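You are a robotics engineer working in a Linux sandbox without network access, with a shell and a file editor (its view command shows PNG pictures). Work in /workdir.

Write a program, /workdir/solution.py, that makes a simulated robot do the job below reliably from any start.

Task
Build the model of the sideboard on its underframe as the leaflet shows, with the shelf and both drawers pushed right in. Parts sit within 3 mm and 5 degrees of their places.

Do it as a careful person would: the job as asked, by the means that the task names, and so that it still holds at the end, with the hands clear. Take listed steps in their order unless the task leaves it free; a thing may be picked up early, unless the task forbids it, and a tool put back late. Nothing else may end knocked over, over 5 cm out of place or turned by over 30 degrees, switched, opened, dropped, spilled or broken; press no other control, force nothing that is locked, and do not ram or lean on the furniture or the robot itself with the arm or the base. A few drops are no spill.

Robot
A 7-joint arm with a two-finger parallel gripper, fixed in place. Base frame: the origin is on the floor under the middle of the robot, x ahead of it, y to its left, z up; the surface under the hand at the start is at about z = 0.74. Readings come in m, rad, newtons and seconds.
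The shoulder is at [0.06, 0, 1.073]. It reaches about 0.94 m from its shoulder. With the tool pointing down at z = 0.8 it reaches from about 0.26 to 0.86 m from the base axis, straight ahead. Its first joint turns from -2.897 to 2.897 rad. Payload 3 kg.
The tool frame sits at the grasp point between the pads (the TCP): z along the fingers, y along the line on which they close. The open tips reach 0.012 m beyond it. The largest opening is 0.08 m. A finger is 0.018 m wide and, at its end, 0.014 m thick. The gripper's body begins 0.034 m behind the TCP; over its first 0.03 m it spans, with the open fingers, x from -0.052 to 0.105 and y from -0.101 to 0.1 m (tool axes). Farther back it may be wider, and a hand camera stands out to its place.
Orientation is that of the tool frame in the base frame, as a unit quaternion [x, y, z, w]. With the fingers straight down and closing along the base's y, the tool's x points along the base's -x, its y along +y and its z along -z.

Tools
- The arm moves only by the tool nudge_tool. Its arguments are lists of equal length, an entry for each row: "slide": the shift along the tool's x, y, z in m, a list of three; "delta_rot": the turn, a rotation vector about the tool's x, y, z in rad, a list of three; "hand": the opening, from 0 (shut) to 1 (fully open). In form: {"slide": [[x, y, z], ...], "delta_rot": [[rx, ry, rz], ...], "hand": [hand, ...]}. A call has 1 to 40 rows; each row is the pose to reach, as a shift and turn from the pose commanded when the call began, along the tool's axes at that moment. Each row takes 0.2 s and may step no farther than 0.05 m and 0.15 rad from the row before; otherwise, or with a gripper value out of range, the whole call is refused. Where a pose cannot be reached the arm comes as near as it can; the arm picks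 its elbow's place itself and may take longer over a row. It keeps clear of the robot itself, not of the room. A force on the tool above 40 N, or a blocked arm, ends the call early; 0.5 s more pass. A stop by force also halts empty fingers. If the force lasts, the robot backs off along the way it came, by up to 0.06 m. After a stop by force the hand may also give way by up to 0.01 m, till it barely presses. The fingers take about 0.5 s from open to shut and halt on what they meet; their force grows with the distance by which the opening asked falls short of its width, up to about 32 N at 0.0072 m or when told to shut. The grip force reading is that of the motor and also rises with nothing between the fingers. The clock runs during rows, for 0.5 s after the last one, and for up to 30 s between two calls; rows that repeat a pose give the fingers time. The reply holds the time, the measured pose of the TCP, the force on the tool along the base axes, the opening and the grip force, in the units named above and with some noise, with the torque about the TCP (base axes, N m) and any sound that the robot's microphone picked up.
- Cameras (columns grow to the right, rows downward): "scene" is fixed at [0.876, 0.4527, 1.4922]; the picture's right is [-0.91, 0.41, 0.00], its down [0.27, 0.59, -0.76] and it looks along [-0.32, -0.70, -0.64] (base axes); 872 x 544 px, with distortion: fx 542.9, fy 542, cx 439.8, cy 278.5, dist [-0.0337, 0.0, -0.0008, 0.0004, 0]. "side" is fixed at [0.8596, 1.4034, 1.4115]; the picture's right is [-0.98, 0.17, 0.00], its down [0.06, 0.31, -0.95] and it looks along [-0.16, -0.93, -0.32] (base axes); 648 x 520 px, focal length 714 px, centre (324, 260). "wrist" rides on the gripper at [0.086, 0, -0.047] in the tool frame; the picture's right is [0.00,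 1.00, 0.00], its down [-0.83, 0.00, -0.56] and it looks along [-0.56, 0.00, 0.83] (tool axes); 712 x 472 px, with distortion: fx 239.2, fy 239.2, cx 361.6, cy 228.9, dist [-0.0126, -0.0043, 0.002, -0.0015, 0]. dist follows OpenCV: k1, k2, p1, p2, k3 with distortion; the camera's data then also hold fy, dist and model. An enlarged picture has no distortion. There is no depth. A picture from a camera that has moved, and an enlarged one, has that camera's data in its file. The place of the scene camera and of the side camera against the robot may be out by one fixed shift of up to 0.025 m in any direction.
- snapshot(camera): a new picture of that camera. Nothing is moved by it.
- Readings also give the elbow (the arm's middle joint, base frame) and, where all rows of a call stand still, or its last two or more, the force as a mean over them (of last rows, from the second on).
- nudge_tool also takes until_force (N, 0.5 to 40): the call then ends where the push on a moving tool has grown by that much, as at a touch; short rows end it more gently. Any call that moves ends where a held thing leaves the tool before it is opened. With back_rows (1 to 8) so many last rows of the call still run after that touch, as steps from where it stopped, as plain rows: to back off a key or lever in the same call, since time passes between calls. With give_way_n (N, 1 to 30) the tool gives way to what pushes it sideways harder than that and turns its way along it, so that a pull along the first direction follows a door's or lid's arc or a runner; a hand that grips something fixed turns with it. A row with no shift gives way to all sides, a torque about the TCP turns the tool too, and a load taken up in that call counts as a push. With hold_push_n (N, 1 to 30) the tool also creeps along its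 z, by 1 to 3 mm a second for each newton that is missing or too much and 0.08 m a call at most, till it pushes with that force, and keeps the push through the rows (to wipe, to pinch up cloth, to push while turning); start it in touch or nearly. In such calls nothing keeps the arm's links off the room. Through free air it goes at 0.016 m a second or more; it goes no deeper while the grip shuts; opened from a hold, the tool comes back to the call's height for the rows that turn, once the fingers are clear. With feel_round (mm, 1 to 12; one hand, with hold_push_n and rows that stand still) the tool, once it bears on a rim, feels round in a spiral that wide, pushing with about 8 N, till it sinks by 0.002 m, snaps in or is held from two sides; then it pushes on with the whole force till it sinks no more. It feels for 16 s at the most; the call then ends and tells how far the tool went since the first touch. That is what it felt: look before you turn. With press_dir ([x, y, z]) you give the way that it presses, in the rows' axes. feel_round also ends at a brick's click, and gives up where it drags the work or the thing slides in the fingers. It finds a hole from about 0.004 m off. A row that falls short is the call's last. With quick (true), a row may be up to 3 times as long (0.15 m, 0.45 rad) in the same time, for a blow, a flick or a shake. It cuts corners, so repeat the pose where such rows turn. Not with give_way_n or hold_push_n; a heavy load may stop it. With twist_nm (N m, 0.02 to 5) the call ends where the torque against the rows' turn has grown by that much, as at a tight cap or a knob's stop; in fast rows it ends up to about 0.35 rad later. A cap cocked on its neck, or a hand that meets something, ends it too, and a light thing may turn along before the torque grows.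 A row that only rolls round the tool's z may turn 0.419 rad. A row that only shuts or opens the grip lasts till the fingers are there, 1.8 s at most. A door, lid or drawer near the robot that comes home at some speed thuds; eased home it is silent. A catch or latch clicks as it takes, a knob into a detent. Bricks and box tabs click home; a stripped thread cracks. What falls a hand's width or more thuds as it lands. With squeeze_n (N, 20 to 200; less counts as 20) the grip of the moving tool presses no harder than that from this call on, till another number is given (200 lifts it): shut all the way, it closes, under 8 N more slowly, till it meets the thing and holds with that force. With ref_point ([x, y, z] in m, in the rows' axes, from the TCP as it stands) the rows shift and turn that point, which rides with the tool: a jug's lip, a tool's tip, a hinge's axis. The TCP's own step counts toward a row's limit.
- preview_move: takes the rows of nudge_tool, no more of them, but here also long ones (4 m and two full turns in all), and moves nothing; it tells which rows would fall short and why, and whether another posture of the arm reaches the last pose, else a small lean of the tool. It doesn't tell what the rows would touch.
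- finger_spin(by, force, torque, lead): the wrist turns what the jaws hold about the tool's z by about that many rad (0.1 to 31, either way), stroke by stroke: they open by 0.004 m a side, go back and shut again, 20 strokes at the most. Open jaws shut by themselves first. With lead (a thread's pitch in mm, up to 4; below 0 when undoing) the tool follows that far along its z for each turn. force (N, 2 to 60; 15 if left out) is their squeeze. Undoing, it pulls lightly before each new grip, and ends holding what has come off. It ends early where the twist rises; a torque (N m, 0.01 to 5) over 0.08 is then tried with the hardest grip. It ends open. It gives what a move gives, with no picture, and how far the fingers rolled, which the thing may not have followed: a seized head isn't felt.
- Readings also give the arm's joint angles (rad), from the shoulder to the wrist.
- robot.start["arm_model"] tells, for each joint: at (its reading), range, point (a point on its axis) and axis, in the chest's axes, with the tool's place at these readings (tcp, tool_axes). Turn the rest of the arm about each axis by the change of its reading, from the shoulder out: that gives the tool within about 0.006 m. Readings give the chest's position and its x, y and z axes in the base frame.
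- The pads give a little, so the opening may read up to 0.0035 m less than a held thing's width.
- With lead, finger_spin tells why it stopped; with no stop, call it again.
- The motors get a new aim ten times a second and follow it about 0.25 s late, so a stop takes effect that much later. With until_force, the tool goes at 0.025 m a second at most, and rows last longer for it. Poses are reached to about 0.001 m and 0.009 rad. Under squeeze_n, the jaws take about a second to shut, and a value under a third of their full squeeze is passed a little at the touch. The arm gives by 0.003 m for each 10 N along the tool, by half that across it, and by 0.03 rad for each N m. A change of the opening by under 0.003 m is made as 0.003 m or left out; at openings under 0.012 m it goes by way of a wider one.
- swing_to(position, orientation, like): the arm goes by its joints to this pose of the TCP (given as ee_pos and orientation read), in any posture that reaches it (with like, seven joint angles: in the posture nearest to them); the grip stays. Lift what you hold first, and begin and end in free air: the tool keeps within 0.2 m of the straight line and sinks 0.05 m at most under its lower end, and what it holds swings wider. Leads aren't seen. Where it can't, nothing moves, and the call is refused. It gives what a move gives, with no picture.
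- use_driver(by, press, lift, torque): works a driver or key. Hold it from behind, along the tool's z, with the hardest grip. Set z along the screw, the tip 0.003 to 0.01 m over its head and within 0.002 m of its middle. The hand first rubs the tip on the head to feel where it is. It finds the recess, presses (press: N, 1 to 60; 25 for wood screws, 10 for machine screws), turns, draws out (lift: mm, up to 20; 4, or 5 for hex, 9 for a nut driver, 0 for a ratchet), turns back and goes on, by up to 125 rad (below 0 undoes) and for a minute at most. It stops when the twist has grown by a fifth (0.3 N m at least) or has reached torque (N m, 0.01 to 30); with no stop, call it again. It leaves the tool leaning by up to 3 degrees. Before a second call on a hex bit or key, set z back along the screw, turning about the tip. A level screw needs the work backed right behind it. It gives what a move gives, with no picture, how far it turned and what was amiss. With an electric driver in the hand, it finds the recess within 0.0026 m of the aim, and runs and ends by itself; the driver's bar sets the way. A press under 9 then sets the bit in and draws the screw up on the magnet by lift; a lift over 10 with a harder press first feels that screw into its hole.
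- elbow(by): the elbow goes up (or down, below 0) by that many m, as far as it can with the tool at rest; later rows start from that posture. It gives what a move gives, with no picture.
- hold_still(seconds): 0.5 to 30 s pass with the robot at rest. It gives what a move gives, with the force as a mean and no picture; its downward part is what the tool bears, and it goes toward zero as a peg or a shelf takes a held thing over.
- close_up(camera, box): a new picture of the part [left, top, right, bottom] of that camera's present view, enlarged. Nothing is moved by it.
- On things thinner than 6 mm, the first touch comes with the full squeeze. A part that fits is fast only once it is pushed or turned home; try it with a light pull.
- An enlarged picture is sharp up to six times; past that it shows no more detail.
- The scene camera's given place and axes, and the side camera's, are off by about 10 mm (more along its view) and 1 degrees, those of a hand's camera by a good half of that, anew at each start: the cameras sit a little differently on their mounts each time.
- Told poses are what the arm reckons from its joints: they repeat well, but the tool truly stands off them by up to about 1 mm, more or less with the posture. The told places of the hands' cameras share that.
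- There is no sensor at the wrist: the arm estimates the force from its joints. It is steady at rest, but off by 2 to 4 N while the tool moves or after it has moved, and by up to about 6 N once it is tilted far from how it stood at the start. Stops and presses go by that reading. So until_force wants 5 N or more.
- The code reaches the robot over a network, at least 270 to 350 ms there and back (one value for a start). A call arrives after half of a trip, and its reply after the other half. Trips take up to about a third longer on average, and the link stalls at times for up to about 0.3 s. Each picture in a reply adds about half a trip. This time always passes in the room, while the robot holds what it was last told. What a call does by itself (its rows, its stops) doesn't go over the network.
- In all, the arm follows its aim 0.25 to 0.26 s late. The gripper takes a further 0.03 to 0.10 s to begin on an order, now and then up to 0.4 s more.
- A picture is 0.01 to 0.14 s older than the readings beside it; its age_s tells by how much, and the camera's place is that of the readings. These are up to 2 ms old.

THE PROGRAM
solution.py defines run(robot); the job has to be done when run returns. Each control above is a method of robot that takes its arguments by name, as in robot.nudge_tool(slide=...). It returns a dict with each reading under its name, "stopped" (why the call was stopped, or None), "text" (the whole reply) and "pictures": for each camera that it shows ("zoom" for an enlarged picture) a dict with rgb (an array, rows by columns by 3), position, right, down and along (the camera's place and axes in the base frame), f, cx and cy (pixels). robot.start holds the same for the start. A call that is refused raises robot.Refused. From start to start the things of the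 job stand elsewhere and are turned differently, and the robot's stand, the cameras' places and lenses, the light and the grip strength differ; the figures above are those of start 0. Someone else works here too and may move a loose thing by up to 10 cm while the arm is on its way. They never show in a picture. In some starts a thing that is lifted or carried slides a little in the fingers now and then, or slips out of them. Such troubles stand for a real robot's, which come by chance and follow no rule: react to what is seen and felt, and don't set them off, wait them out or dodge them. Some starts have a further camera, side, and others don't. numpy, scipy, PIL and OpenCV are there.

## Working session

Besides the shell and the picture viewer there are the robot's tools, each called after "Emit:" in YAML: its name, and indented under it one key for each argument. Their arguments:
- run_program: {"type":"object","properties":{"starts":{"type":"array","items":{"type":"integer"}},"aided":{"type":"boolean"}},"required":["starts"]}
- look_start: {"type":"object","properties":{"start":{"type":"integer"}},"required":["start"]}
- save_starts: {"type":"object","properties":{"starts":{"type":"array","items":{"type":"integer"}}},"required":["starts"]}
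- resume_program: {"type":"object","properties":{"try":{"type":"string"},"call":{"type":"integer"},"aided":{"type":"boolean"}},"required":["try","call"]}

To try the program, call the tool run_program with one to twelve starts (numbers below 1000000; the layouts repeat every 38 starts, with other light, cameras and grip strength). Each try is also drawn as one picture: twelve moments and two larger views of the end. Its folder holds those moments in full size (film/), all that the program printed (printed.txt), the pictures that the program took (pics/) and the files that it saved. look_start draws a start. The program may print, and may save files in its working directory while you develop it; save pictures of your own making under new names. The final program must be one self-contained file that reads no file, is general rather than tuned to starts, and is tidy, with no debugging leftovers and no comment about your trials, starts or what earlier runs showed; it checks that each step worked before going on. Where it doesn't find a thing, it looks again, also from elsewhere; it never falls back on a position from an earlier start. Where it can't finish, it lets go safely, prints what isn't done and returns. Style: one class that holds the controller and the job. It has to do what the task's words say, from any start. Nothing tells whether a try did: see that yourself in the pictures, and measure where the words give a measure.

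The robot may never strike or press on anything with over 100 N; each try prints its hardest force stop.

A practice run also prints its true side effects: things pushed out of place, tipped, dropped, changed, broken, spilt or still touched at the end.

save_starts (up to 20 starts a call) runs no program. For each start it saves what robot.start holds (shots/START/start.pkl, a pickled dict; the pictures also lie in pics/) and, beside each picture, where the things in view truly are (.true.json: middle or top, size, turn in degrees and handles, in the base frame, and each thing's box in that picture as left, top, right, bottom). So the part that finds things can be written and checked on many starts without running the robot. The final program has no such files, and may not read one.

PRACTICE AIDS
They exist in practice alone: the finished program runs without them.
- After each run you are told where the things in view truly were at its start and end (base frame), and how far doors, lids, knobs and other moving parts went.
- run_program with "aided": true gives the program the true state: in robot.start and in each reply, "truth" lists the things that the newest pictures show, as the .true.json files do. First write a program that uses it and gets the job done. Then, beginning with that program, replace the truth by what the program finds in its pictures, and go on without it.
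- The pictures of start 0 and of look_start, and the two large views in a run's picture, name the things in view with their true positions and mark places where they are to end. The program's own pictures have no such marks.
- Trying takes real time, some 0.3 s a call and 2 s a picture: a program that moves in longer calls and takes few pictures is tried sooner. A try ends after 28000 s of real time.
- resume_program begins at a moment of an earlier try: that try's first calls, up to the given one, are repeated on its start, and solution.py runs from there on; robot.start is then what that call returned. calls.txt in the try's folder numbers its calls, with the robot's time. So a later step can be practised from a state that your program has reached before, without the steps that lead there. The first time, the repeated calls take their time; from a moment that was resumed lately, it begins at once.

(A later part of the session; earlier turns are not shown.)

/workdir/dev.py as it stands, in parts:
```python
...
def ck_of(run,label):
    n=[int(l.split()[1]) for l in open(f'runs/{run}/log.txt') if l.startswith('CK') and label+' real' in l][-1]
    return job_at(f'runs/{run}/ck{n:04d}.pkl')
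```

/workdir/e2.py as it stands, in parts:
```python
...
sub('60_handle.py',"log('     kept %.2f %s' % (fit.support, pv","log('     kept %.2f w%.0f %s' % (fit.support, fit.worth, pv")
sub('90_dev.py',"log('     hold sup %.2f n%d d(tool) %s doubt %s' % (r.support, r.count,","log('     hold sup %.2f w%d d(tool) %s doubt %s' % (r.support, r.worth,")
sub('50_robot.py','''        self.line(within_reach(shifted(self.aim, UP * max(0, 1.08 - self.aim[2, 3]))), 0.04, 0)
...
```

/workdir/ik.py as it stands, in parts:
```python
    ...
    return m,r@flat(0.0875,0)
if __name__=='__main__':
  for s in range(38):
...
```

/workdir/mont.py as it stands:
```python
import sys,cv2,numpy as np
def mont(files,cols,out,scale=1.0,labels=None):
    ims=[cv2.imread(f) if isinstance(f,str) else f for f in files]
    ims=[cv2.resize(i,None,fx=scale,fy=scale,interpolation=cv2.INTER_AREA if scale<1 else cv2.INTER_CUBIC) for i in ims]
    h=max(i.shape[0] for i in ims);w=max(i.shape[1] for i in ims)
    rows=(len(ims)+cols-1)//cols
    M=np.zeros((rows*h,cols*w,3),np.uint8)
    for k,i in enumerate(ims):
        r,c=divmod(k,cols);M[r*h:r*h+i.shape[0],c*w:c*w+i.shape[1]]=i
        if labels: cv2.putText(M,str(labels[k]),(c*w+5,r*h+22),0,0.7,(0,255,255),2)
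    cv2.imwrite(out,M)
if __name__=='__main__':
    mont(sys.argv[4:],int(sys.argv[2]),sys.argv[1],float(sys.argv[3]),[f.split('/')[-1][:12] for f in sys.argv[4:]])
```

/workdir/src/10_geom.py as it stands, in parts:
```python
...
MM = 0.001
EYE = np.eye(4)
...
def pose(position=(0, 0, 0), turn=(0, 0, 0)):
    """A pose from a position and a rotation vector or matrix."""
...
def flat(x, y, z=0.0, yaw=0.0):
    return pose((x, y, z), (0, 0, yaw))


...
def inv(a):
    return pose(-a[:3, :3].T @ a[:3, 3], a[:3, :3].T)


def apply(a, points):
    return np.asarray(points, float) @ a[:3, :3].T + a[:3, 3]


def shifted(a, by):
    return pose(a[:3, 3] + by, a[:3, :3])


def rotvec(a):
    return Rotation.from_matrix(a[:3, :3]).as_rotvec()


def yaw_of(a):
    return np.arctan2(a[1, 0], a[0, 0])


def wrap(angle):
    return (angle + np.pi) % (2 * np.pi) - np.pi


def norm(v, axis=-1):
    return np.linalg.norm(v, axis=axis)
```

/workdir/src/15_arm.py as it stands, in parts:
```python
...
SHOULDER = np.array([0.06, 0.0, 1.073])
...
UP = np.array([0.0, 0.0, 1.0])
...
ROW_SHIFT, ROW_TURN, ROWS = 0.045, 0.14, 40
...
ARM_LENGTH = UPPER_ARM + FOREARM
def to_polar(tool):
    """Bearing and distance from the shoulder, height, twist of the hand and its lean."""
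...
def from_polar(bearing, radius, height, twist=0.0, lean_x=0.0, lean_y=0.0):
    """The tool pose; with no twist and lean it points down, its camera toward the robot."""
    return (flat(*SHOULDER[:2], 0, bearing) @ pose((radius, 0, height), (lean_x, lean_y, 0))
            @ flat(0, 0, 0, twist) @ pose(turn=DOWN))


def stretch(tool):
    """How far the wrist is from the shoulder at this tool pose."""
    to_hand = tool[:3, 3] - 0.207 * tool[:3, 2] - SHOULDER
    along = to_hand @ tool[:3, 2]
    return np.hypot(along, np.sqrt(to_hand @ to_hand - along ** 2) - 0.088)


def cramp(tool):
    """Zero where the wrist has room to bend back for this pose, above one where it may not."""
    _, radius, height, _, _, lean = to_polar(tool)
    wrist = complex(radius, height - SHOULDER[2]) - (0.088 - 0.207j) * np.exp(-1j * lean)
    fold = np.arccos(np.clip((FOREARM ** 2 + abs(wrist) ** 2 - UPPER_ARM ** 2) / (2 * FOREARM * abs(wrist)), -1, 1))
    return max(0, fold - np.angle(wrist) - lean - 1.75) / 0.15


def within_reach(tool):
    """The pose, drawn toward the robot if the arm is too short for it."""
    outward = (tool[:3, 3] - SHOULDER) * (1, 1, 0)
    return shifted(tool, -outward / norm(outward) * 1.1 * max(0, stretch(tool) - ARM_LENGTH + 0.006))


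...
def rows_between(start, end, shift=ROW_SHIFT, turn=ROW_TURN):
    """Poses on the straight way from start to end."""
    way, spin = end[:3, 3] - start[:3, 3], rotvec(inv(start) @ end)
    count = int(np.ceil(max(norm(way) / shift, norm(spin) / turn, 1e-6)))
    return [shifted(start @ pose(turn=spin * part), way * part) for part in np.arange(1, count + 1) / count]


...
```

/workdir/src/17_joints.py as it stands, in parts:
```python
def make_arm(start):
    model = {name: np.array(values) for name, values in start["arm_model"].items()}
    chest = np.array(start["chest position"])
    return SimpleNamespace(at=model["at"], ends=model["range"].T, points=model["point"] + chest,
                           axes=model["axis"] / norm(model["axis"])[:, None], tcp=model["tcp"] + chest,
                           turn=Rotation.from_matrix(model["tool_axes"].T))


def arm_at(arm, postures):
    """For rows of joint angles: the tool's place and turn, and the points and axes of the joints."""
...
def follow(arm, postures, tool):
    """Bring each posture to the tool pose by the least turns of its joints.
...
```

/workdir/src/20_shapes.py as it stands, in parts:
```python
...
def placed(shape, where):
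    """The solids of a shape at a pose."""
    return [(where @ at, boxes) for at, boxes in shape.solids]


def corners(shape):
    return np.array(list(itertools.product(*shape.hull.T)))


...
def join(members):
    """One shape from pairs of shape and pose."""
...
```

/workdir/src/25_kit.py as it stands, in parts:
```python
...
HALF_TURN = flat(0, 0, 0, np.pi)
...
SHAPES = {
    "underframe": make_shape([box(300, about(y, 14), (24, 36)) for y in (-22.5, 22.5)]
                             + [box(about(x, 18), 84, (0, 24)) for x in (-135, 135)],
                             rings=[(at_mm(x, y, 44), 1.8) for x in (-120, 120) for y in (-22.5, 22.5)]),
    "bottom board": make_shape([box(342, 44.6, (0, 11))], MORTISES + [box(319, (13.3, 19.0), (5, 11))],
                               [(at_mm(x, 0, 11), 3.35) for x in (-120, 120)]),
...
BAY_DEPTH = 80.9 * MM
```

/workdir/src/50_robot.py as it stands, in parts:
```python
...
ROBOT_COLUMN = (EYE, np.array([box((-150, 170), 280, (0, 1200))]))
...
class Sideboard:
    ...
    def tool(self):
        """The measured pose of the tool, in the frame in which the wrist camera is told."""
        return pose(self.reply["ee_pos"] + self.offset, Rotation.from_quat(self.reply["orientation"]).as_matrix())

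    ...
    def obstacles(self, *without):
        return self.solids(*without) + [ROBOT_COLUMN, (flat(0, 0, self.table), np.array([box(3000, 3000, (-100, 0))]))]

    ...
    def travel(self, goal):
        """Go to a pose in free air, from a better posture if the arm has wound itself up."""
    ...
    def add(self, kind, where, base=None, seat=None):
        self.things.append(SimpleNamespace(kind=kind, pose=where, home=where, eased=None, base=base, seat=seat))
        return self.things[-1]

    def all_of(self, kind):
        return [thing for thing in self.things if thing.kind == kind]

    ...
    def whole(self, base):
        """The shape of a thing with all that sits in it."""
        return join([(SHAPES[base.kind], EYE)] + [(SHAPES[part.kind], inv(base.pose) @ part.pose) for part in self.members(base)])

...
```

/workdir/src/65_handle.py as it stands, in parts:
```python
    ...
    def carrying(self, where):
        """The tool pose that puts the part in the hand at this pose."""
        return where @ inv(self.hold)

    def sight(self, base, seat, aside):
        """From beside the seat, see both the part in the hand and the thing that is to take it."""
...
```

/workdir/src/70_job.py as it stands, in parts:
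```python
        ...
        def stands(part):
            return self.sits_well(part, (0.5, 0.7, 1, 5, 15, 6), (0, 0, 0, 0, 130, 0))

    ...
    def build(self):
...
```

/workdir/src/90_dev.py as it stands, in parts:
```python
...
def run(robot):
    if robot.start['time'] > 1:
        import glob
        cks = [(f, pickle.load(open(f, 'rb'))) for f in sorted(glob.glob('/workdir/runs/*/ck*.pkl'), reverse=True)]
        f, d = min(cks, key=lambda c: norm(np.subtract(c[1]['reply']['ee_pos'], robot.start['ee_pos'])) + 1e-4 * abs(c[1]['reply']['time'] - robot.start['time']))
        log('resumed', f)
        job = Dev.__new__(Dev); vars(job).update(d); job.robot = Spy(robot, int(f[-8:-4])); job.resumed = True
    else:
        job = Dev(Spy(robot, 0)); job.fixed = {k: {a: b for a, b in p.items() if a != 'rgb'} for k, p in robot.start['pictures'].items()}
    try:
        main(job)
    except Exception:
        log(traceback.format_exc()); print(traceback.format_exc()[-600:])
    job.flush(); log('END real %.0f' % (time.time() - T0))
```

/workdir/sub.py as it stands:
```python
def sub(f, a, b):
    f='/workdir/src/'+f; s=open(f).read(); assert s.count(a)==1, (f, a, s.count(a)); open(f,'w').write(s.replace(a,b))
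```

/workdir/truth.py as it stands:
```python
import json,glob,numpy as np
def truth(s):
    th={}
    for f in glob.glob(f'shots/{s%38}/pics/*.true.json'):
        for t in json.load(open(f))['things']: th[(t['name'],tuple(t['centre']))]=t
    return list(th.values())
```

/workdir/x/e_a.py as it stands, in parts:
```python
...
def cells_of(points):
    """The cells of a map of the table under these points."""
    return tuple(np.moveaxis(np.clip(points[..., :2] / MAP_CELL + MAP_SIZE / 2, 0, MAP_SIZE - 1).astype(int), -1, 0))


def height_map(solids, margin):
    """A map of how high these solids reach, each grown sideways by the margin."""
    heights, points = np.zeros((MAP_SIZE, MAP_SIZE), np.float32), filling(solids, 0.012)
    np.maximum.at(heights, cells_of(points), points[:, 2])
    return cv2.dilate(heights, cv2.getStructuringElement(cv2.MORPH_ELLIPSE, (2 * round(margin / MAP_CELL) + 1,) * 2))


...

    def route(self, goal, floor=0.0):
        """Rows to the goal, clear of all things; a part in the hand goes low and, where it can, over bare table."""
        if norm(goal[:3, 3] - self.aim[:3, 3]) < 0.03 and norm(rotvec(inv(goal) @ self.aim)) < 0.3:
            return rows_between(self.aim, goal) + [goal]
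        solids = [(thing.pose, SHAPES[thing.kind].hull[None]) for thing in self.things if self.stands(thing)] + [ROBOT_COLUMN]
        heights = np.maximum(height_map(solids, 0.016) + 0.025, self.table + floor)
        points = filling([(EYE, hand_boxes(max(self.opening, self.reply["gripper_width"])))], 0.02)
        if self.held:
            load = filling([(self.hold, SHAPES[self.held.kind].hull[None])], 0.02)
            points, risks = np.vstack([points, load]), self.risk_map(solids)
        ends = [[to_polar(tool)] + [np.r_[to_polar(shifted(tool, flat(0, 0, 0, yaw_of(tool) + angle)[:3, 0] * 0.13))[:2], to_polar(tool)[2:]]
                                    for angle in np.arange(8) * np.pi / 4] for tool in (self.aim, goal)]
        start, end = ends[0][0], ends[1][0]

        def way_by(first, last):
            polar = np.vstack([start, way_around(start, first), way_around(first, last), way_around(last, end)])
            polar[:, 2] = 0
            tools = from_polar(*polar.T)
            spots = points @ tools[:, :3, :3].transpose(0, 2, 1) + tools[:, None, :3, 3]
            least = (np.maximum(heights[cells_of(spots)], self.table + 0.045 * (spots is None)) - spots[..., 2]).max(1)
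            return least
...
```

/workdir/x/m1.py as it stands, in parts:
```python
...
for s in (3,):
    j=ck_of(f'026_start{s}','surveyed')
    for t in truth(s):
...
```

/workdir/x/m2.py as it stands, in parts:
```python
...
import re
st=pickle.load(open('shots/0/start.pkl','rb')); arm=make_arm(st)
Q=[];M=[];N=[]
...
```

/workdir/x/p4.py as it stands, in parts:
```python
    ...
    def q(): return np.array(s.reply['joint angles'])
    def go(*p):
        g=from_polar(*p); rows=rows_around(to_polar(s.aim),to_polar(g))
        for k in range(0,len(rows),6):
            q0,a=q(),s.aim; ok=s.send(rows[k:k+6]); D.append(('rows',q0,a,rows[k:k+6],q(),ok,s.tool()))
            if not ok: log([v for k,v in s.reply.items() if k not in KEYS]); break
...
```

```bash
cd /workdir; python3 - <<'E'
s=open('x/e_a.py').read()
a=s.index("    def route(self, goal, floor=0.0):")
s=s[:a]+'''    def route(self, goal, margin):
        """Rows to the goal, clear of all things; a part in the hand goes low and, where it can, over bare table."""
        if norm(goal[:3, 3] - self.aim[:3, 3]) < 0.03 and norm(rotvec(inv(goal) @ self.aim)) < 0.3:
            return rows_between(self.aim, goal) + [goal]
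        things = [thing for thing in self.things if self.stands(thing)]
        solids = [(thing.pose, SHAPES[thing.kind].hull[None]) for thing in things] + [ROBOT_COLUMN]
        heights = np.maximum(height_map(solids, 0.016), self.table + 0.02) + margin
        points, load, risks = filling([(EYE, hand_boxes(max(self.opening, self.reply["gripper_width"])))], 0.02), None, None
        if self.held:
            load = filling([(self.hold, SHAPES[self.held.kind].hull[None])], 0.02)
            model = [solid for thing, solid in zip(things, solids) if thing is self.model or thing.base is self.model]
            risks = (height_map(solids, 0.025) > 0) + 2 * (height_map(model, 0.05) > 0) + 3 * (self.ground < -0.01)
            points = np.vstack([points, load])

        def cost(polar):
            tools = from_polar(*polar.T)
            awkward = 4 * cramp(polar) + np.maximum(0, [stretch(tools) - ARM_LENGTH + 0.02, (0.32 - polar[:, 1]) / 4]).sum(0) / 0.004
            exposed = 4 * risks[cells_of(carried(load, tools))].mean(1) + (polar[:, 2] - self.table) / 0.05 if self.held else 0
            return np.sum(1 + awkward + exposed) + np.abs(np.diff(polar[:, 2])).sum() / 0.02

        ways = (lowest_way([to_polar(self.aim), first, last, to_polar(goal)], points, heights, 0 if self.held else self.table + 0.125)
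                for first in polars_round(self.aim) for last in polars_round(goal))
        across = [within_reach(tool) for tool in from_polar(*min(ways, key=cost).T)]
        rows = [self.aim]
        for stop in (*across[:-1:3], across[-1], goal):
            corner = stop[2, 3] - rows[-1][2, 3] > 5 * MM and len(rows) == 1 or stop is across[-1] and stop[2, 3] - goal[2, 3] > 5 * MM
            rows += rows_between(rows[-1], stop, ROW_SHIFT + MM, ROW_TURN + 0.005) + [stop] * corner
        return rows[1:] + [goal]

\'\'\'+s[b:]
s=s.replace("rows, blocked, floor = self.route(goal), [], 0.0","blocked, margin = [], 0.025\\n        rows = self.route(goal, margin)").replace("floor += 0.08","margin += 0.08").replace("self.route(goal, floor)","self.route(goal, margin)")
a=s.index('    def moving_solids'); b=s.index('    def stands(')
s=s[:a]+s[b:]
s=s.replace("        self.aim = self.tool()\\n        self.aim_doubt","        self.arm = make_arm(robot.start)\\n        self.aim = self.tool()\\n        self.aim_doubt")
s=s.replace("        self.ground = cv2.convexHull(feet.astype(np.float32))\\n","        self.ground = depth_map(feet)\\n")
open('src/50_robot.py','w').write(s)
sub('20_shapes.py','def clearance(',\'\'\'def depth_map(points):
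    """A map of how far inside the outline round these points each place is."""
    inside = cv2.fillConvexPoly(np.zeros((MAP_SIZE, MAP_SIZE), np.uint8), cv2.convexHull(np.int32(cells_of(points)[::-1]).T.copy()), 1)
    return (cv2.distanceTransform(inside, cv2.DIST_L2, 5) - cv2.distanceTransform(1 - inside, cv2.DIST_L2, 5)) * MAP_CELL


def clearance(\'\'\')
sub('15_arm.py','def hand_boxes(',\'\'\'def polars_round(tool):
    """The polar values of a tool pose, and of places on a ring round it."""
    own = to_polar(tool)
    return [own] + [np.r_[to_polar(shifted(tool, 0.13 * flat(0, 0, 0, yaw_of(tool) + angle)[:3, 0]))[:2], own[2:]]
                    for angle in np.arange(8) * np.pi / 4]


def carried(points, tools):
    """Where these points of the tool are at each of a row of its poses."""
    return points @ tools[:, :3, :3].transpose(0, 2, 1) + tools[:, None, :3, 3]


def lowest_way(stops, points, heights, cruise):
    """Polar values on the way by these stops, as low as a map of heights lets these points of the tool go.

    With a height to cruise at, the tool climbs to it gently and doesn't dip between the ends.
    """
    polar = np.vstack([stops[0]] + [way_around(a, b) for a, b in zip(stops, stops[1:])])
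    ends, steps = np.array([stops[0][2], stops[-1][2]]), np.abs(np.subtract.outer(*[np.arange(len(polar))] * 2))
    spots = carried(points, from_polar(*(polar * (1, 1, 0, 1, 1, 1)).T))
    least = (heights[cells_of(spots)] - spots[..., 2]).max(1)
    least[[0, -1]] = np.maximum(least[[0, -1]], ends)
    if cruise:
        least = np.maximum(least, np.minimum(max(cruise, ends.min()), (ends + 0.4 * STRIDE * steps[:, [0, -1]]).min(1)))
    polar[:, 2] = (least - STRIDE * np.maximum(steps - 2, 0)).max(1)
    return polar


def hand_boxes(\'\'\')
sub('65_handle.py','cramp(tool))','0.3 * cramp(to_polar(tool)))')
sub('65_handle.py','inside = cv2.pointPolygonTest(self.ground, tuple(spot[:2, 3]), True)','inside = self.ground[cells_of(spot[:3, 3])]')
sub('65_handle.py','self.travel(within_reach(shifted(part.pose @ grip.pose, UP * 0.07)))','goal = part.pose @ grip.pose\\n        self.travel(within_reach(shifted(goal, UP * 0.07)), goal, within_reach(shifted(goal, UP * 0.08)))')
sub('65_handle.py','self.travel(self.carrying(base.pose @ shifted(seat, aside)))','self.travel(self.carrying(base.pose @ shifted(seat, aside)), *[self.carrying(base.pose @ shifted(seat, way)) for way in then])')
sub('65_handle.py','def sight(self, base, seat, aside):','def sight(self, base, seat, aside, *then):')
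sub('65_handle.py','np.add(aside, (0, 0, rims[0] + 28)) * MM)','np.add(aside, (0, 0, rims[0] + 28)) * MM, UP * (rims[0] + 25) * MM, 0 * UP, UP * 0.07)')
sub('70_job.py','self.sight(self.model, seat, (0, -BAY_DEPTH - 0.02, 0))','self.sight(self.model, seat, (0, -BAY_DEPTH - 0.026, 0), (0, -0.02, 0), (0, -0.045, 0.025))')
'''
open('x/e_a.py','w').write(s)
E
cp -r src old/src_027; PYTHONPATH=. python3 x/e_a.py && python3 build.py x/full.py && sed -n 75,150p src/50_robot.py
```

```text
        return self.send(rows_between(self.aim, goal, step) + [goal] * rest, **options)

    def set_hand(self, opening, **options):
        self.opening = float(np.clip(opening, 0, WIDEST))
        self.send([self.aim], free=False, **options)

    def stands(self, thing, without=()):
        return not any(thing is other for other in (self.held, *without))

    def solids(self, *without):
        """All that stands on the table."""
        return [solid for thing in self.things if self.stands(thing, without) for solid in placed(SHAPES[thing.kind], thing.pose)]

    def obstacles(self, *without):
        return self.solids(*without) + [ROBOT_COLUMN, (flat(0, 0, self.table), np.array([box(3000, 3000, (-100, 0))]))]

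    def travel(self, goal, *then):
        """Go to a pose in free air, swivelling the arm on the way so that it also gets to the poses after it."""
        ahead = [row for a, b in zip((goal, *then), then) for row in rows_between(a, b)]
        blocked, margin = [], 0.025
        rows = self.route(goal, margin)
        for _ in range(30):
            count, posture = next_swivel(self.arm, self.reply["joint angles"], [self.aim] + rows, ahead, blocked)
            if not self.send(rows[:count]):
                blocked.append(self.reply["joint angles"])
                margin += 0.08 * bool(self.reply["stopped"])
                if len(blocked) > 4:
                    break
                rows = self.route(goal, margin)
            elif posture is None:
                return
            else:
                rows = rows[count:] or [goal]
                if not self.swivel(posture):
                    blocked.append(posture)
        if norm(goal[:3, 3] - self.aim[:3, 3]) > 0.04:
            raise Stuck("the arm doesn't get to where it has to be")

    def swivel(self, posture):
        """Change the arm's posture with the tool where it is; tells whether the robot did it."""
        try:
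            self.reply = self.robot.swing_to(position=self.reply["ee_pos"], orientation=self.reply["orientation"], like=posture.tolist())
        except self.robot.Refused:
            log('NOTE swivel refused', posture)  #DEV
            return False
        log('     swivel', posture, np.array(self.reply['joint angles']), pv(inv(self.aim) @ self.tool()), self.reply['stopped'] or '')  #DEV
        self.aim, self.aim_doubt = self.tool(), 1.0
        return norm(posture - self.reply["joint angles"]) < 0.4

    def route(self, goal, margin):
        """Rows to the goal, clear of all things; a part in the hand goes low and, where it can, over bare table."""
        if norm(goal[:3, 3] - self.aim[:3, 3]) < 0.03 and norm(rotvec(inv(goal) @ self.aim)) < 0.3:
            return rows_between(self.aim, goal) + [goal]
        things = [thing for thing in self.things if self.stands(thing)]
        solids = [(thing.pose, SHAPES[thing.kind].hull[None]) for thing in things] + [ROBOT_COLUMN]
        heights = np.maximum(height_map(solids, 0.016), self.table + 0.02) + margin
        points, load, risks = filling([(EYE, hand_boxes(max(self.opening, self.reply["gripper_width"])))], 0.02), None, None
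        if self.held:
            load = filling([(self.hold, SHAPES[self.held.kind].hull[None])], 0.02)
            model = [solid for thing, solid in zip(things, solids) if thing is self.model or thing.base is self.model]
            risks = (height_map(solids, 0.025) > 0) + 2 * (height_map(model, 0.05) > 0) + 3 * (self.ground < -0.01)
            points = np.vstack([points, load])

        def cost(polar):
            tools = from_polar(*polar.T)
            awkward = 4 * cramp(polar) + np.maximum(0, [stretch(tools) - ARM_LENGTH + 0.02, (0.32 - polar[:, 1]) / 4]).sum(0) / 0.004
            exposed = 4 * risks[cells_of(carried(load, tools))].mean(1) + (polar[:, 2] - self.table) / 0.05 if self.held else 0
            return np.sum(1 + awkward + exposed) + np.abs(np.diff(polar[:, 2])).sum() / 0.02

        ways = (lowest_way([to_polar(self.aim), first, last, to_polar(goal)], points, heights, 0 if self.held else self.table + 0.125)
                for first in polars_round(self.aim) for last in polars_round(goal))
        across = [within_reach(tool) for tool in from_polar(*min(ways, key=cost).T)]
        rows = [self.aim]
        for stop in (*across[:-1:3], across[-1], goal):
            corner = stop[2, 3] - rows[-1][2, 3] > 5 * MM and len(rows) == 1 or stop is across[-1] and stop[2, 3] - goal[2, 3] > 5 * MM
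            rows += rows_between(rows[-1], stop, ROW_SHIFT + MM, ROW_TURN + 0.005) + [stop] * corner
```

```bash
cd /workdir; python3 - <<'E'
from sub import sub
sub('50_robot.py','''        things = [thing for thing in self.things if self.stands(thing)]
        solids = [(thing.pose, SHAPES[thing.kind].hull[None]) for thing in things] + [ROBOT_COLUMN]
        heights = np.maximum(height_map(solids, 0.016), self.table + 0.02) + margin
        points, load, risks = filling([(EYE, hand_boxes(max(self.opening, self.reply["gripper_width"])))], 0.02), None, None
        if self.held:
            load = filling([(self.hold, SHAPES[self.held.kind].hull[None])], 0.02)
            model = [solid for thing, solid in zip(things, solids) if thing is self.model or thing.base is self.model]
            risks = (height_map(solids, 0.025) > 0) + 2 * (height_map(model, 0.05) > 0) + 3 * (self.ground < -0.01)
            points = np.vstack([points, load])
''','''        tops = height_map(self.solids(), 0.016)
        heights = np.maximum(tops, self.table + 0.02) + margin
        points = filling([(EYE, hand_boxes(max(self.opening, self.reply["gripper_width"])))], 0.02)
        if self.held:
            load = filling([(self.hold, SHAPES[self.held.kind].hull[None])], 0.02)
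            points = np.vstack([points, load])
            risks = ((tops > 0) + 2 * (height_map(placed(self.whole(self.model), self.model.pose), 0.05) > 0)
                     + 3 * (self.ground < -0.01) + 100 * height_map([ROBOT_COLUMN], 0.01))
''')
sub('20_shapes.py','''    heights, points = np.zeros((MAP_SIZE, MAP_SIZE), np.float32), filling(solids, 0.012)
    np.maximum.at(heights, cells_of(points), points[:, 2])
''','''    heights = np.zeros((MAP_SIZE, MAP_SIZE), np.float32)
    for solid in solids:
        points = filling([solid], 0.012)
        np.maximum.at(heights, cells_of(points), points[:, 2])
''')
sub('90_dev.py',"job.resumed = True\n","""job.resumed = True
        job.arm = make_arm(pickle.load(open('/workdir/shots/0/start.pkl', 'rb'))) if not hasattr(job, 'arm') else job.arm
        if job.ground.shape[-1] == 2: job.ground = depth_map(job.ground[:, 0])
""")
E
cat > sim.py <<'E'
# kinematic dry run of the whole job with perfect vision
exec(open('dev.py').read())
import os
def layout(s):
    for pat in ('026','028','029'):
        r=f'{pat}_start{s}'
        if os.path.exists(f'runs/{r}/log.txt') and 'surveyed' in open(f'runs/{r}/log.txt').read():
            return ck_of(r,'surveyed')
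class Refused(Exception): pass
class Mock:
    Refused=Refused
    def __init__(s,job,q): s.j=job; s.q=np.array([q],float); s.cmd=job.tool(); s.w=0.08; s.rows=0; s.sw=0; s.notes=[]; s.trace=[]; s.grab=None
    def reply(s,T):
        return {'ee_pos':list(T[:3,3]-s.j.offset),'orientation':list(Rotation.from_matrix(T[:3,:3]).as_quat()),'joint angles':list(s.q[0]),'gripper_width':s.w,'stopped':None,'force':[0,0,0],'time':0}
    def nudge_tool(s,slide,delta_rot,hand,**o):
        j=s.j; base=j.aim; prev=EYE; worst=(1,0); room=(1,0)
        s.w=max(hand[-1]*.08, s.grab.width-.0015) if s.grab and hand[-1]==0 else hand[-1]*.08
        if hand[-1]>0 and not j.held and not j.taking: s.grab=None
        obs=j.solids(*j.ignore) if j.travelling else None
        for a,b in zip(slide,delta_rot):
            st=pose(a,b); d=inv(prev)@st; prev=st
            assert norm(d[:3,3])<=0.05 and norm(rotvec(d))<=0.15,(d,j.done)
            T=base@st; s.q=follow(j.arm,s.q,T)[0]; s.rows+=1
            pl,_,P,A=arm_at(j.arm,s.q); m=np.minimum(s.q-j.arm.ends[0],j.arm.ends[1]-s.q)[0]
            bar=norm(np.stack([P[0,5],P[0,6],(P[0,6]+pl[0])/2])[:,None]-(SHOULDER+np.array([[-.1],[0],[.1]])*A[0,1])).min()
            if m.min()<0.05: s.note('lim q%d'%(m.argmin()+1),m.min())
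            if bar<0.17: s.note('bar',bar)
            if norm(P[0,3,:2]-MAST)<0.12: s.note('mast',norm(P[0,3,:2]-MAST))
            if norm(pl[0]-T[:3,3])>0.002: s.note('reach',-norm(pl[0]-T[:3,3]))
            if obs is not None:
                c=clearance([(T,hand_boxes(s.w))]+(placed(SHAPES[j.held.kind],T@j.hold) if j.held else []),obs)
                if c<0.008: s.note('room',c)
            elif not j.held or 1:
                c=clearance([(T,hand_boxes(s.w)[6:])],j.obstacles()[:-2]+j.obstacles()[-1:])
                if c<0.002: s.note('HAND',c)
            s.trace.append((j.done,T,j.held and (j.held.kind,T@j.hold)))
        return s.reply(T)
    def note(s,what,v):
        k=(s.j.done,what,s.j.where)
        for n in s.notes:
            if n[0]==k: n[1]=min(n[1],v); return
        s.notes.append([k,v])
    def swing_to(s,position,orientation,like):
        s.q=np.array([like]); s.sw+=1; return s.reply(s.j.tool())
class Sim(Sideboard):
    travelling=False; ignore=(); taking=False; where=''
    def look(s,points=None): return None
    def locate(s,v,b): return True
    def measure(s,views,thing,*a,**k): return SimpleNamespace(pose=thing.pose,support=1,worth=100,count=100)
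    def measure_hold(s,v,*a,**k): pass
    def ck(s,l=''): pass
    def ext(s,*a): pass
    def travel(s,*a):
        s.travelling=True; s.where='T>'+sys._getframe(1).f_code.co_name; super().travel(*a); s.travelling=False
    def send(s,rows,free=True,**o):
        if not s.travelling:
            f=sys._getframe(1)
            while f.f_code.co_name in('line','set_hand','steady','enter'): f=f.f_back
            s.where=f.f_code.co_name
        return super().send(rows,free,**o)
    def take(s,part,grip):
        s.robot.grab=grip; s.taking=True; r=super().take(part,grip); s.taking=False; return r
    def bring_near(s,part):
        s.near.append(part.kind); return super().bring_near(part)
def simulate(n,first=0,quiet=True):
    global log
    j0=layout(n)
    if j0 is None: return None
    j=Sim.__new__(Sim); vars(j).update(vars(j0)); j.near=[]
    if not hasattr(j,'arm'): j.arm=make_arm(pickle.load(open('shots/0/start.pkl','rb')))
    if j.ground.shape[-1]==2: j.ground=depth_map(j.ground[:,0])
    j.aim=j.tool(); j.robot=Mock(j,j.reply['joint angles'])
    log=(lambda *a:None) if quiet else print
    t=time.time()
    import io,contextlib
    with contextlib.redirect_stdout(io.StringIO() if quiet else sys.stdout) as out: j.build()
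    print(n,'done',j.done,'rows',j.robot.rows,'swivels',j.robot.sw,'t %.0f'%(time.time()-t),j.near,out.getvalue()[:70].strip() if quiet and j.done<18 else '',' '.join('%d:%s@%s=%.3f'%(*k,v) for k,v in j.robot.notes),flush=True)
    return j
if __name__=='__main__':
    for n in (map(int,sys.argv[1].split(',')) if len(sys.argv)>1 else range(38)): simulate(n)
E
export OMP_NUM_THREADS=1 OPENBLAS_NUM_THREADS=1; (python3 sim.py 33,10,3 > /tmp/s1.txt 2>&1 & python3 sim.py 12,29,7 > /tmp/s2.txt 2>&1; wait); cat /tmp/s1.txt /tmp/s2.txt
```

```text
Traceback (most recent call last):
  File "/workdir/sim.py", line 80, in <module>
    for n in (map(int,sys.argv[1].split(',')) if len(sys.argv)>1 else range(38)): simulate(n)
                                                                                  ~~~~~~~~^^^
  File "/workdir/sim.py", line 76, in simulate
    with contextlib.redirect_stdout(io.StringIO() if quiet else sys.stdout) as out: j.build()
                                                                                    ~~~~~~~^^
  File "src", line 1520, in build
  File "src", line 1342, in fit_board
  File "src", line 1320, in mount
  File "/workdir/sim.py", line 62, in take
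    s.robot.grab=grip; s.taking=True; r=super().take(part,grip); s.taking=False; return r
                                        ~~~~~~~~~~~~^^^^^^^^^^^
  File "src", line 1133, in take
  File "/workdir/sim.py", line 54, in travel
    s.travelling=True; s.where='T>'+sys._getframe(1).f_code.co_name; super().travel(*a); s.travelling=False
                                                                     ~~~~~~~~~~~~~~^^^^
  File "src", line 891, in travel
  File "src", line 945, in route
TypeError: can't multiply sequence by non-int of type 'numpy.bool'
Traceback (most recent call last):
  File "/workdir/sim.py", line 80, in <module>
    for n in (map(int,sys.argv[1].split(',')) if len(sys.argv)>1 else range(38)): simulate(n)
                                                                                  ~~~~~~~~^^^
  File "/workdir/sim.py", line 76, in simulate
    with contextlib.redirect_stdout(io.StringIO() if quiet else sys.stdout) as out: j.build()
                                                                                    ~~~~~~~^^
  File "src", line 1520, in build
  File "src", line 1342, in fit_board
  File "src", line 1320, in mount
  File "/workdir/sim.py", line 62, in take
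    s.robot.grab=grip; s.taking=True; r=super().take(part,grip); s.taking=False; return r
                                        ~~~~~~~~~~~~^^^^^^^^^^^
  File "src", line 1133, in take
  File "/workdir/sim.py", line 54, in travel
    s.travelling=True; s.where='T>'+sys._getframe(1).f_code.co_name; super().travel(*a); s.travelling=False
                                                                     ~~~~~~~~~~~~~~^^^^
  File "src", line 891, in travel
  File "src", line 945, in route
TypeError: can't multiply sequence by non-int of type 'numpy.bool'
```

```bash
cd /workdir; python3 - <<'E'
from sub import sub
sub('50_robot.py','''        rows = [self.aim]
        for stop in (*across[:-1:3], across[-1], goal):
            corner = stop[2, 3] - rows[-1][2, 3] > 5 * MM and len(rows) == 1 or stop is across[-1] and stop[2, 3] - goal[2, 3] > 5 * MM
            rows += rows_between(rows[-1], stop, ROW_SHIFT + MM, ROW_TURN + 0.005) + [stop] * corner
        return rows[1:] + [goal]
''','''        stops = [self.aim, across[0], *across[:-1:3], across[-1], across[-1], goal, goal]
        return [row for a, b in zip(stops, stops[1:]) for row in rows_between(a, b, ROW_SHIFT + MM, ROW_TURN + 0.005)]
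''')
E
export OMP_NUM_THREADS=1 OPENBLAS_NUM_THREADS=1; (python3 sim.py 33,10,3 > /tmp/s1.txt 2>&1 & python3 sim.py 12,29,7 > /tmp/s2.txt 2>&1; wait); cat /tmp/s1.txt /tmp/s2.txt
```

```text
33 done 18 rows 2148 swivels 24 t 18 ['wide panel', 'drawer']  13:bar@T>take=0.108 13:lim q4@T>take=-0.043 13:lim q4@take=-0.011 13:bar@take=0.120 13:lim q4@T>sight=0.001 13:bar@T>sight=0.121 16:lim q7@T>take=0.005 17:room@T>take=-0.012 17:HAND@take=-0.029 17:room@T>set_down=-0.011 17:room@T>sight=0.007 17:reach@T>sight=-0.012 17:lim q4@T>sight=0.007 17:bar@T>sight=0.168
10 done 18 rows 2070 swivels 32 t 17 ['drawer', 'drawer']  13:bar@T>take=0.154 13:bar@take=0.163 13:bar@T>sight=0.157 13:lim q1@T>sight=-0.108 15:lim q1@T>level_shelf=-0.328 15:lim q1@level_shelf=-0.017 15:lim q1@T>sight=0.042 15:bar@T>sight=0.156 16:room@T>take=-0.001 16:HAND@take=-0.001 16:room@T>set_down=0.006 16:lim q1@T>sight=-0.248 16:lim q7@T>sight=-0.965 16:reach@T>sight=-0.091 16:lim q4@T>sight=-0.030 16:bar@T>sight=0.165 17:bar@T>sight=0.158 17:lim q4@T>sight=0.024 17:reach@push_home=-0.002
3 done 18 rows 2054 swivels 13 t 17 ['drawer', 'drawer']  14:reach@let_go=-0.005 15:bar@T>sight=0.150 16:lim q7@set_down=0.050 16:lim q7@let_go=0.050 17:reach@T>take=-0.002 17:room@T>set_down=0.005 17:reach@T>sight=-0.002 17:lim q1@way_left=-0.794 17:reach@way_left=-0.047 17:lim q1@push_home=-0.597
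12 done 18 rows 1863 swivels 15 t 15 []  15:lim q4@T>level_shelf=0.028
29 done 18 rows 2084 swivels 40 t 17 ['drawer', 'drawer']  15:bar@T>sight=0.150 15:bar@way_left=0.159 15:bar@push_home=0.153 15:lim q1@way_left=-0.016 16:lim q4@T>take=0.003 16:bar@T>take=0.151 16:reach@T>take=-0.067 16:lim q5@T>sight=0.027 17:reach@T>take=-0.023 17:room@T>take=0.004 17:room@T>set_down=0.008 17:reach@T>sight=-0.093 17:lim q4@T>sight=-0.050 17:bar@T>sight=0.150 17:lim q7@slide_in=-0.349 17:lim q7@let_go=-0.818 17:lim q7@way_left=-0.728 17:lim q7@push_home=-0.633
7 done 18 rows 1998 swivels 15 t 16 ['drawer']  15:bar@T>sight=0.152 16:lim q4@T>sight=-0.014 16:lim q5@push_home=-0.043 16:lim q5@way_left=0.020 17:room@T>take=-0.002 17:HAND@take=-0.001 17:room@T>set_down=0.002 17:lim q4@T>sight=0.034
```

```bash
cd /workdir; cat > x/m3.py <<'E'
exec(open('dev.py').read())
import os
for s in range(38):
    r=f'026_start{s}'
    if os.path.exists(f'runs/{r}'): th=ck_of(r,'surveyed').things
    elif os.path.exists(f'v/things{s}.pkl'):
        th=pickle.load(open(f'v/things{s}.pkl','rb')); 
        if s==0: print(type(th), str(th)[:300])
        if not hasattr(th[0],'kind'): th=[SimpleNamespace(kind=t[0],pose=t[1],base=None) for t in th]
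    else: continue
    m=[t for t in th if t.kind=='underframe'][0].pose
    if m[:3,1]@(m[:3,3]-SHOULDER)<0: m=m@HALF_TURN
    p=to_polar(m)
    print(s,'b %.2f r %.2f yaw %.0f'%(p[0],p[1],np.degrees(wrap(yaw_of(m)-p[0]+np.pi/2))),' '.join('%s(%.0f %.0f %.0f)'%(t.kind[:2],*(inv(m)@t.pose)[:2,3]*1e3,np.degrees(yaw_of(inv(m)@t.pose))) for t in th if t.kind in('drawer','leaflet','upright rack','panel rack')))
E
python3 x/m3.py
```

```text
<class 'list'> [namespace(kind='bottom board', pose=array([[ 0.72, -0.7 ,  0.  ,  0.55],
       [ 0.7 ,  0.72, -0.  , -0.02],
       [-0.  ,  0.  ,  1.  ,  0.74],
       [ 0.  ,  0.  ,  0.  ,  1.  ]]), home=array([[ 0.72, -0.7 ,  0.  ,  0.55],
       [ 0.7 ,  0.72, -0.  , -0.02],
       [-0.  ,  0.  ,  1.  ,  0.74
0 b -0.59 r 0.49 yaw -7 up(-395 167 107) pa(393 92 64) dr(233 52 -32) dr(-216 63 -24) le(-8 170 -8)
1 b -0.02 r 0.49 yaw 4 up(-399 40 81) pa(383 49 77) dr(-274 47 17) dr(226 -6 -171) le(90 167 -0)
2 b 0.11 r 0.59 yaw -30 up(-349 -96 113) pa(306 239 106) dr(-193 -111 -95) dr(209 80 91) le(-68 123 25)
3 b -0.58 r 0.51 yaw -16 up(-402 -7 89) pa(373 161 101) dr(-166 120 -27) dr(248 20 -86) le(-16 226 6)
4 b 0.90 r 0.61 yaw -1 up(-384 63 96) pa(381 27 91) dr(238 3 85) dr(-251 53 94) le(3 147 -8)
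5 b -0.10 r 0.56 yaw 33 up(-390 151 55) pa(311 -224 66) dr(-249 45 -119) dr(221 -91 -144) le(85 98 -27)
6 b -0.91 r 0.61 yaw 28 up(-336 184 56) pa(399 -146 53) dr(-248 12 110) dr(215 -92 -154) le(47 156 -22)
7 b -0.06 r 0.49 yaw 6 up(-429 45 85) pa(359 18 83) dr(221 -17 -166) dr(-296 44 -168) le(13 85 -2)
8 b 0.06 r 0.54 yaw 7 up(-371 56 77) pa(387 -92 84) dr(276 18 -33) dr(-228 -22 -114) le(50 151 -12)
9 b -0.63 r 0.53 yaw 12 up(-295 232 97) pa(409 -116 43) dr(-262 24 -21) dr(242 -27 26) le(154 148 -17)
10 b -0.62 r 0.49 yaw -10 up(-296 111 86) pa(443 17 113) dr(-233 -73 -171) dr(257 -34 153) le(105 93 -1)
11 b 0.27 r 0.55 yaw -34 up(-398 -109 104) pa(371 145 83) dr(-225 -48 32) dr(240 18 -82) le(11 198 16)
12 b -0.80 r 0.57 yaw 10 up(-415 65 93) pa(353 -90 68) dr(-250 -5 -24) dr(220 -91 -17) le(-52 156 -5)
13 b 0.85 r 0.62 yaw -38 up(-245 -219 135) pa(360 286 153) dr(149 167 -76) dr(-125 -179 39) le(-84 140 34)
15 b 0.82 r 0.62 yaw 21 up(-347 174 76) pa(381 -188 54) dr(-250 29 -147) dr(269 -62 151) le(157 102 -23)
19 b 0.64 r 0.54 yaw 14 up(-364 95 96) pa(409 69 85) dr(227 -3 -42) dr(-218 25 -15) le(128 178 7)
21 b 1.02 r 0.56 yaw 3 up(-270 210 71) pa(431 -94 96) dr(-105 208 170) dr(235 -11 74) le(195 135 -15)
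24 b 0.16 r 0.61 yaw -9 up(-366 60 98) pa(381 80 97) dr(228 14 33) dr(-222 91 99) le(85 159 5)
29 b 0.20 r 0.47 yaw -12 up(-401 87 86) pa(385 135 76) dr(-234 163 40) dr(221 47 7) le(67 228 4)
31 b 0.83 r 0.65 yaw 18 up(-405 139 65) pa(359 -147 51) dr(204 -133 107) dr(-244 82 136) le(-17 174 -26)
33 b -0.37 r 0.45 yaw 16 up(-383 103 84) pa(380 135 88) dr(-225 27 164) dr(251 81 -156) le(-35 189 10)
35 b -0.65 r 0.60 yaw -12 up(-358 76 90) pa(412 84 105) dr(-223 52 -173) dr(242 14 -136) le(-21 127 5)
```

```bash
cd /workdir; python3 - <<'E'
s=open('sim.py').read()
s=s.replace("class Refused(","""    if os.path.exists(f'v/things{s}.pkl'):
        j=ck_of('026_start0' if os.path.exists('runs/026_start0') else '026_start1','surveyed'); j.things=pickle.load(open(f'v/things{s}.pkl','rb'))
        for t in j.things: t.eased=None
        j.model=j.all_of('underframe')[0]
        if j.model.pose[:3,1]@(j.model.pose[:3,3]-SHOULDER)<0: j.model.pose=j.model.pose@HALF_TURN
        j.ground=depth_map(np.vstack([apply(t.pose,corners(SHAPES[t.kind]))[:,:2] for t in j.things if t.kind!='leaflet']))
        return j
class Refused(""",1)
s=s.replace("        return s.reply(T)\n    def note","        if j.verbose and j.done in j.verbose: print(j.done,j.where,len(slide),'polar',to_polar(T),'q',s.q[0],file=sys.stderr)\n        return s.reply(T)\n    def note")
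s=s.replace("s.sw+=1;","s.sw+=1\n        if s.j.verbose and s.j.done in s.j.verbose: print('   swivel',s.q[0],file=sys.stderr)\n       ")
s=s.replace("def simulate(n,first=0,quiet=True):","def simulate(n,verbose=(),quiet=True):").replace("j.near=[]","j.near=[]; j.verbose=verbose")
s=s.replace("simulate(n)\n","simulate(n,[int(a) for a in sys.argv[2:]])\n")
open('sim.py','w').write(s)
E
python3 - <<'E'
exec(open('/workdir/dev.py').read())
print(sorted((round(min(norm(np.array(t['centre'][:2])-SHOULDER[:2]) for t in truth(s) if 'board' in t['name']),3).item(),s) for s in range(38))[:14])
print(sorted((round(min(norm(np.array(t['centre'][:2])-SHOULDER[:2]) for t in truth(s) if 'underf' in t['name']),2).item(),s) for s in range(38)))
E
export OMP_NUM_THREADS=1; python3 sim.py 10 13 15 2>&1 | awk '{k=$1 $2; if(k!=p || $1=="swivel") print; p=k}' | cut -c1-150
```

```text
[(0.234, 33), (0.282, 11), (0.283, 10), (0.289, 22), (0.304, 0), (0.31, 34), (0.311, 3), (0.314, 1), (0.318, 29), (0.318, 36), (0.319, 8), (0.328, 5), (0.328, 18), (0.331, 30)]
[(0.45, 33), (0.47, 29), (0.48, 7), (0.49, 0), (0.49, 1), (0.49, 10), (0.5, 28), (0.51, 3), (0.51, 34), (0.51, 36), (0.53, 9), (0.53, 18), (0.53, 23), (0.54, 8), (0.54, 19), (0.54, 26), (0.54, 37), (0.55, 11), (0.55, 16), (0.55, 22), (0.55, 32), (0.56, 5), (0.56, 21), (0.56, 30), (0.57, 12), (0.57, 14), (0.58, 20), (0.59, 2), (0.6, 25), (0.6, 35), (0.61, 4), (0.61, 6), (0.61, 15), (0.61, 24), (0.61, 27), (0.62, 13), (0.62, 17), (0.65, 31)]
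13 T>right_panels 17 polar [-0.63  0.55  0.99 -0.15 -0.    0.  ] q [-1.36  0.14  0.74  2.16 -0.12  0.88  0.24]
13 T>take 4 polar [-0.71  0.51  0.95 -0.15 -0.    0.  ] q [-1.42  0.07  0.71  2.35 -0.07  0.74  0.2 ]
   swivel [-1.83  0.12  1.12  2.34 -0.17  0.75  0.27]
   swivel [-1.43  0.07  0.72  2.35 -0.07  0.74  0.21]
13 T>take 4 polar [-0.88  0.43  0.92 -0.24 -0.    0.  ] q [-1.52 -0.1   0.65  2.61  0.11  0.61  0.16]
   swivel [-1.92 -0.16  1.06  2.61  0.24  0.63  0.07]
13 T>take 2 polar [-1.    0.4   0.91 -0.37 -0.    0.  ] q [-1.93 -0.24  0.99  2.7   0.36  0.61  0.12]
   swivel [-2.19 -0.41  1.28  2.68  0.63  0.69 -0.08]
13 T>take 2 polar [-1.11  0.37  0.87 -0.51 -0.    0.  ] q [-2.33 -0.35  1.36  2.78  0.68  0.55  0.03]
   swivel [-2.43 -0.61  1.5   2.74  1.    0.74 -0.19]
13 T>take 2 polar [-1.22  0.34  0.87 -0.64 -0.    0.  ] q [-2.46 -0.62  1.47  2.82  1.07  0.72 -0.09]
   swivel [-2.5  -0.99  1.54  2.79  1.32  1.04 -0.22]
13 T>take 7 polar [-1.42  0.29  0.82 -0.86 -0.    0.  ] q [-2.63 -0.98  1.67  2.91  1.51  0.97 -0.07]
   swivel [-2.57 -1.39  1.72  2.91  1.67  1.36 -0.06]
13 T>take 1 polar [-1.42  0.29  0.82 -0.86 -0.    0.  ] q [-2.57 -1.39  1.72  2.91  1.67  1.36 -0.06]
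13 take 4 polar [-1.42  0.29  0.77 -0.86 -0.    0.  ] q [-2.65 -1.39  1.92  2.86  1.86  1.3  -0.09]
13 T>sight 29 polar [-0.71  0.32  0.87  1.32 -0.    0.  ] q [-1.92 -1.38  1.55  2.84  1.5   1.39 -2.23]
13 lower 5 polar [-0.59  0.52  0.92  1.38 -0.    0.  ] q [-2.34 -1.33  1.52  2.22  1.35  1.46 -2.19]
13 let_go 1 polar [-0.59  0.52  0.89  1.38 -0.    0.  ] q [-2.35 -1.35  1.6   2.22  1.41  1.42 -2.2 ]
   swivel [-2.09 -0.67  1.44  2.4   0.81  1.01 -1.97]
15 T>take 20 polar [-0.28  0.78  0.89  2.57 -0.42 -0.66] q [-2.6  -1.12  2.22  1.64  0.77  0.18 -2.79]
15 take 4 polar [-0.28  0.78  0.85  2.57 -0.42 -0.66] q [-2.64 -1.19  2.28  1.6   0.78  0.14 -2.78]
15 T>level_shelf 26 polar [-0.96  0.57  0.94  1.14 -0.19 -0.29] q [-2.69 -0.86  1.75  2.24  1.09  0.69 -1.78]
   swivel [-2.65 -1.23  1.61  2.21  1.38  1.   -1.89]
15 T>level_shelf 10 polar [-1.28  0.53  0.84  0.4  -0.06 -0.1 ] q [-3.05 -1.26  1.76  2.23  1.46  1.12 -1.21]
   swivel [-3.   -1.65  1.62  2.23  1.7   1.46 -1.21]
15 T>level_shelf 13 polar [-1.46  0.38  0.82  0.   -0.   -0.  ] q [-2.87 -1.59  1.69  2.64  1.68  1.53 -0.92]
15 level_shelf 7 polar [-1.46  0.38  0.8   0.    0.   -0.  ] q [-2.88 -1.59  1.77  2.63  1.76  1.49 -0.92]
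15 T>sight 10 polar [-0.89  0.32  0.8  -0.06 -0.02 -0.15] q [-2.03 -1.48  1.85  2.9   1.93  1.31 -0.86]
   swivel [-2.15 -1.08  1.82  2.88  1.8   0.94 -0.97]
   swivel [-2.3  -0.68  1.86  2.86  1.7   0.55 -1.05]
   swivel [-2.55 -0.38  2.04  2.85  1.61  0.25 -1.1 ]
15 T>sight 6 polar [-0.66  0.35  0.83 -0.13 -0.04 -0.29] q [-2.36 -0.26  2.06  2.78  1.85  0.08 -1.31]
15 slide_in 5 polar [-0.66  0.37  0.83 -0.12 -0.04 -0.29] q [-2.41 -0.3   2.09  2.75  1.75  0.11 -1.22]
15 let_go 1 polar [-0.68  0.42  0.83 -0.1  -0.03 -0.29] q [-2.53 -0.44  2.12  2.62  1.56  0.23 -1.05]
15 way_left 2 polar [-0.67  0.39  0.87 -0.12 -0.05 -0.38] q [-2.43 -0.11  2.08  2.73  1.72 -0.07 -1.28]
15 push_home 3 polar [-0.67  0.39  0.84 -0.11 -0.05 -0.38] q [-2.48 -0.36  2.12  2.66  2.    0.13 -1.47]
15 way_left 3 polar [-0.68  0.41  0.87 -0.11 -0.04 -0.38] q [-2.52 -0.18  2.13  2.7   1.52 -0.01 -1.09]
10 done 18 rows 2070 swivels 32 t 19 ['drawer', 'drawer']  13:bar@T>take=0.154 13:bar@take=0.163 13:bar@T>sight=0.157 13:lim q1@T>sight=-0.108 15:lim 
```

```bash
cd /workdir; awk '/STEP 11/,/STEP 12/' runs/026_start5/log.txt | grep "look f" | cut -c1-30; ls runs/026_start5/pics | tail -3; grep -n "kept 0.[0-6]" runs/026_start*/log.txt | cut -c1-150 | awk -F: '{print $1, $2, $3}' | sed 's/runs.026_start//; s/.log.txt//' | head -40
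```

```text
 245 look f545 off [-0.08 -0.0
 250 look f239 off [-0.09 -0.0
 252 look f239 off [-0.17 -0.0
 265 look f239 off [-0.09 0.05
520_wrist.png
521_zoom.json
521_zoom.png
1 300      kept 0.40 w120 [-0.14 -0.20 0.03 | 0.5 -0.6 0.9]
1 605      kept 0.52 w193 [0.12 -0.13 0.34 | -0.1 2.7 0.1]
10 578      kept 0.63 w220 [0.64 1.06 0.44 | 2.0 -7.4 -1.7]
12 620      kept 0.66 w276 [0.06 0.08 0.08 | -0.5 -1.1 0.4]
12 626      kept 0.53 w205 [-0.01 -0.45 0.11 | -0.9 4.4 0.9]
12 642      kept 0.34 w66 [0.34 1.37 0.11 | -0.1 1.1 0.0]
12 657      kept 0.45 w108 [0.28 1.21 0.12 | 1.1 2.2 -2.2]
12 664      kept 0.34 w26 [-0.09 0.45 -0.05 | 0.4 0.9 -1.4]
29 202      kept 0.67 w573 [-0.28 0.18 -0.05 | 0.9 4.1 1.6]
29 234      kept 0.65 w521 [-0.36 0.26 -0.40 | 0.6 0.2 1.0]
29 238      kept 0.67 w565 [0.16 -0.05 0.08 | 0.7 -3.9 0.3]
29 422      kept 0.62 w402 [-0.27 -0.10 0.03 | 0.7 -2.7 0.8]
29 520      kept 0.46 w224 [-0.33 -0.67 -0.60 | -0.4 15.1 -0.5]
29 590      kept 0.62 w293 [0.53 0.15 0.68 | 0.3 -0.5 -0.3]
3 585      kept 0.59 w231 [0.04 0.29 0.30 | 2.7 3.6 -1.7]
5 602      kept 0.60 w245 [0.60 0.01 0.61 | 2.7 -5.6 -1.8]
7 586      kept 0.42 w35 [0.17 0.45 0.28 | 0.9 4.2 -0.4]
```

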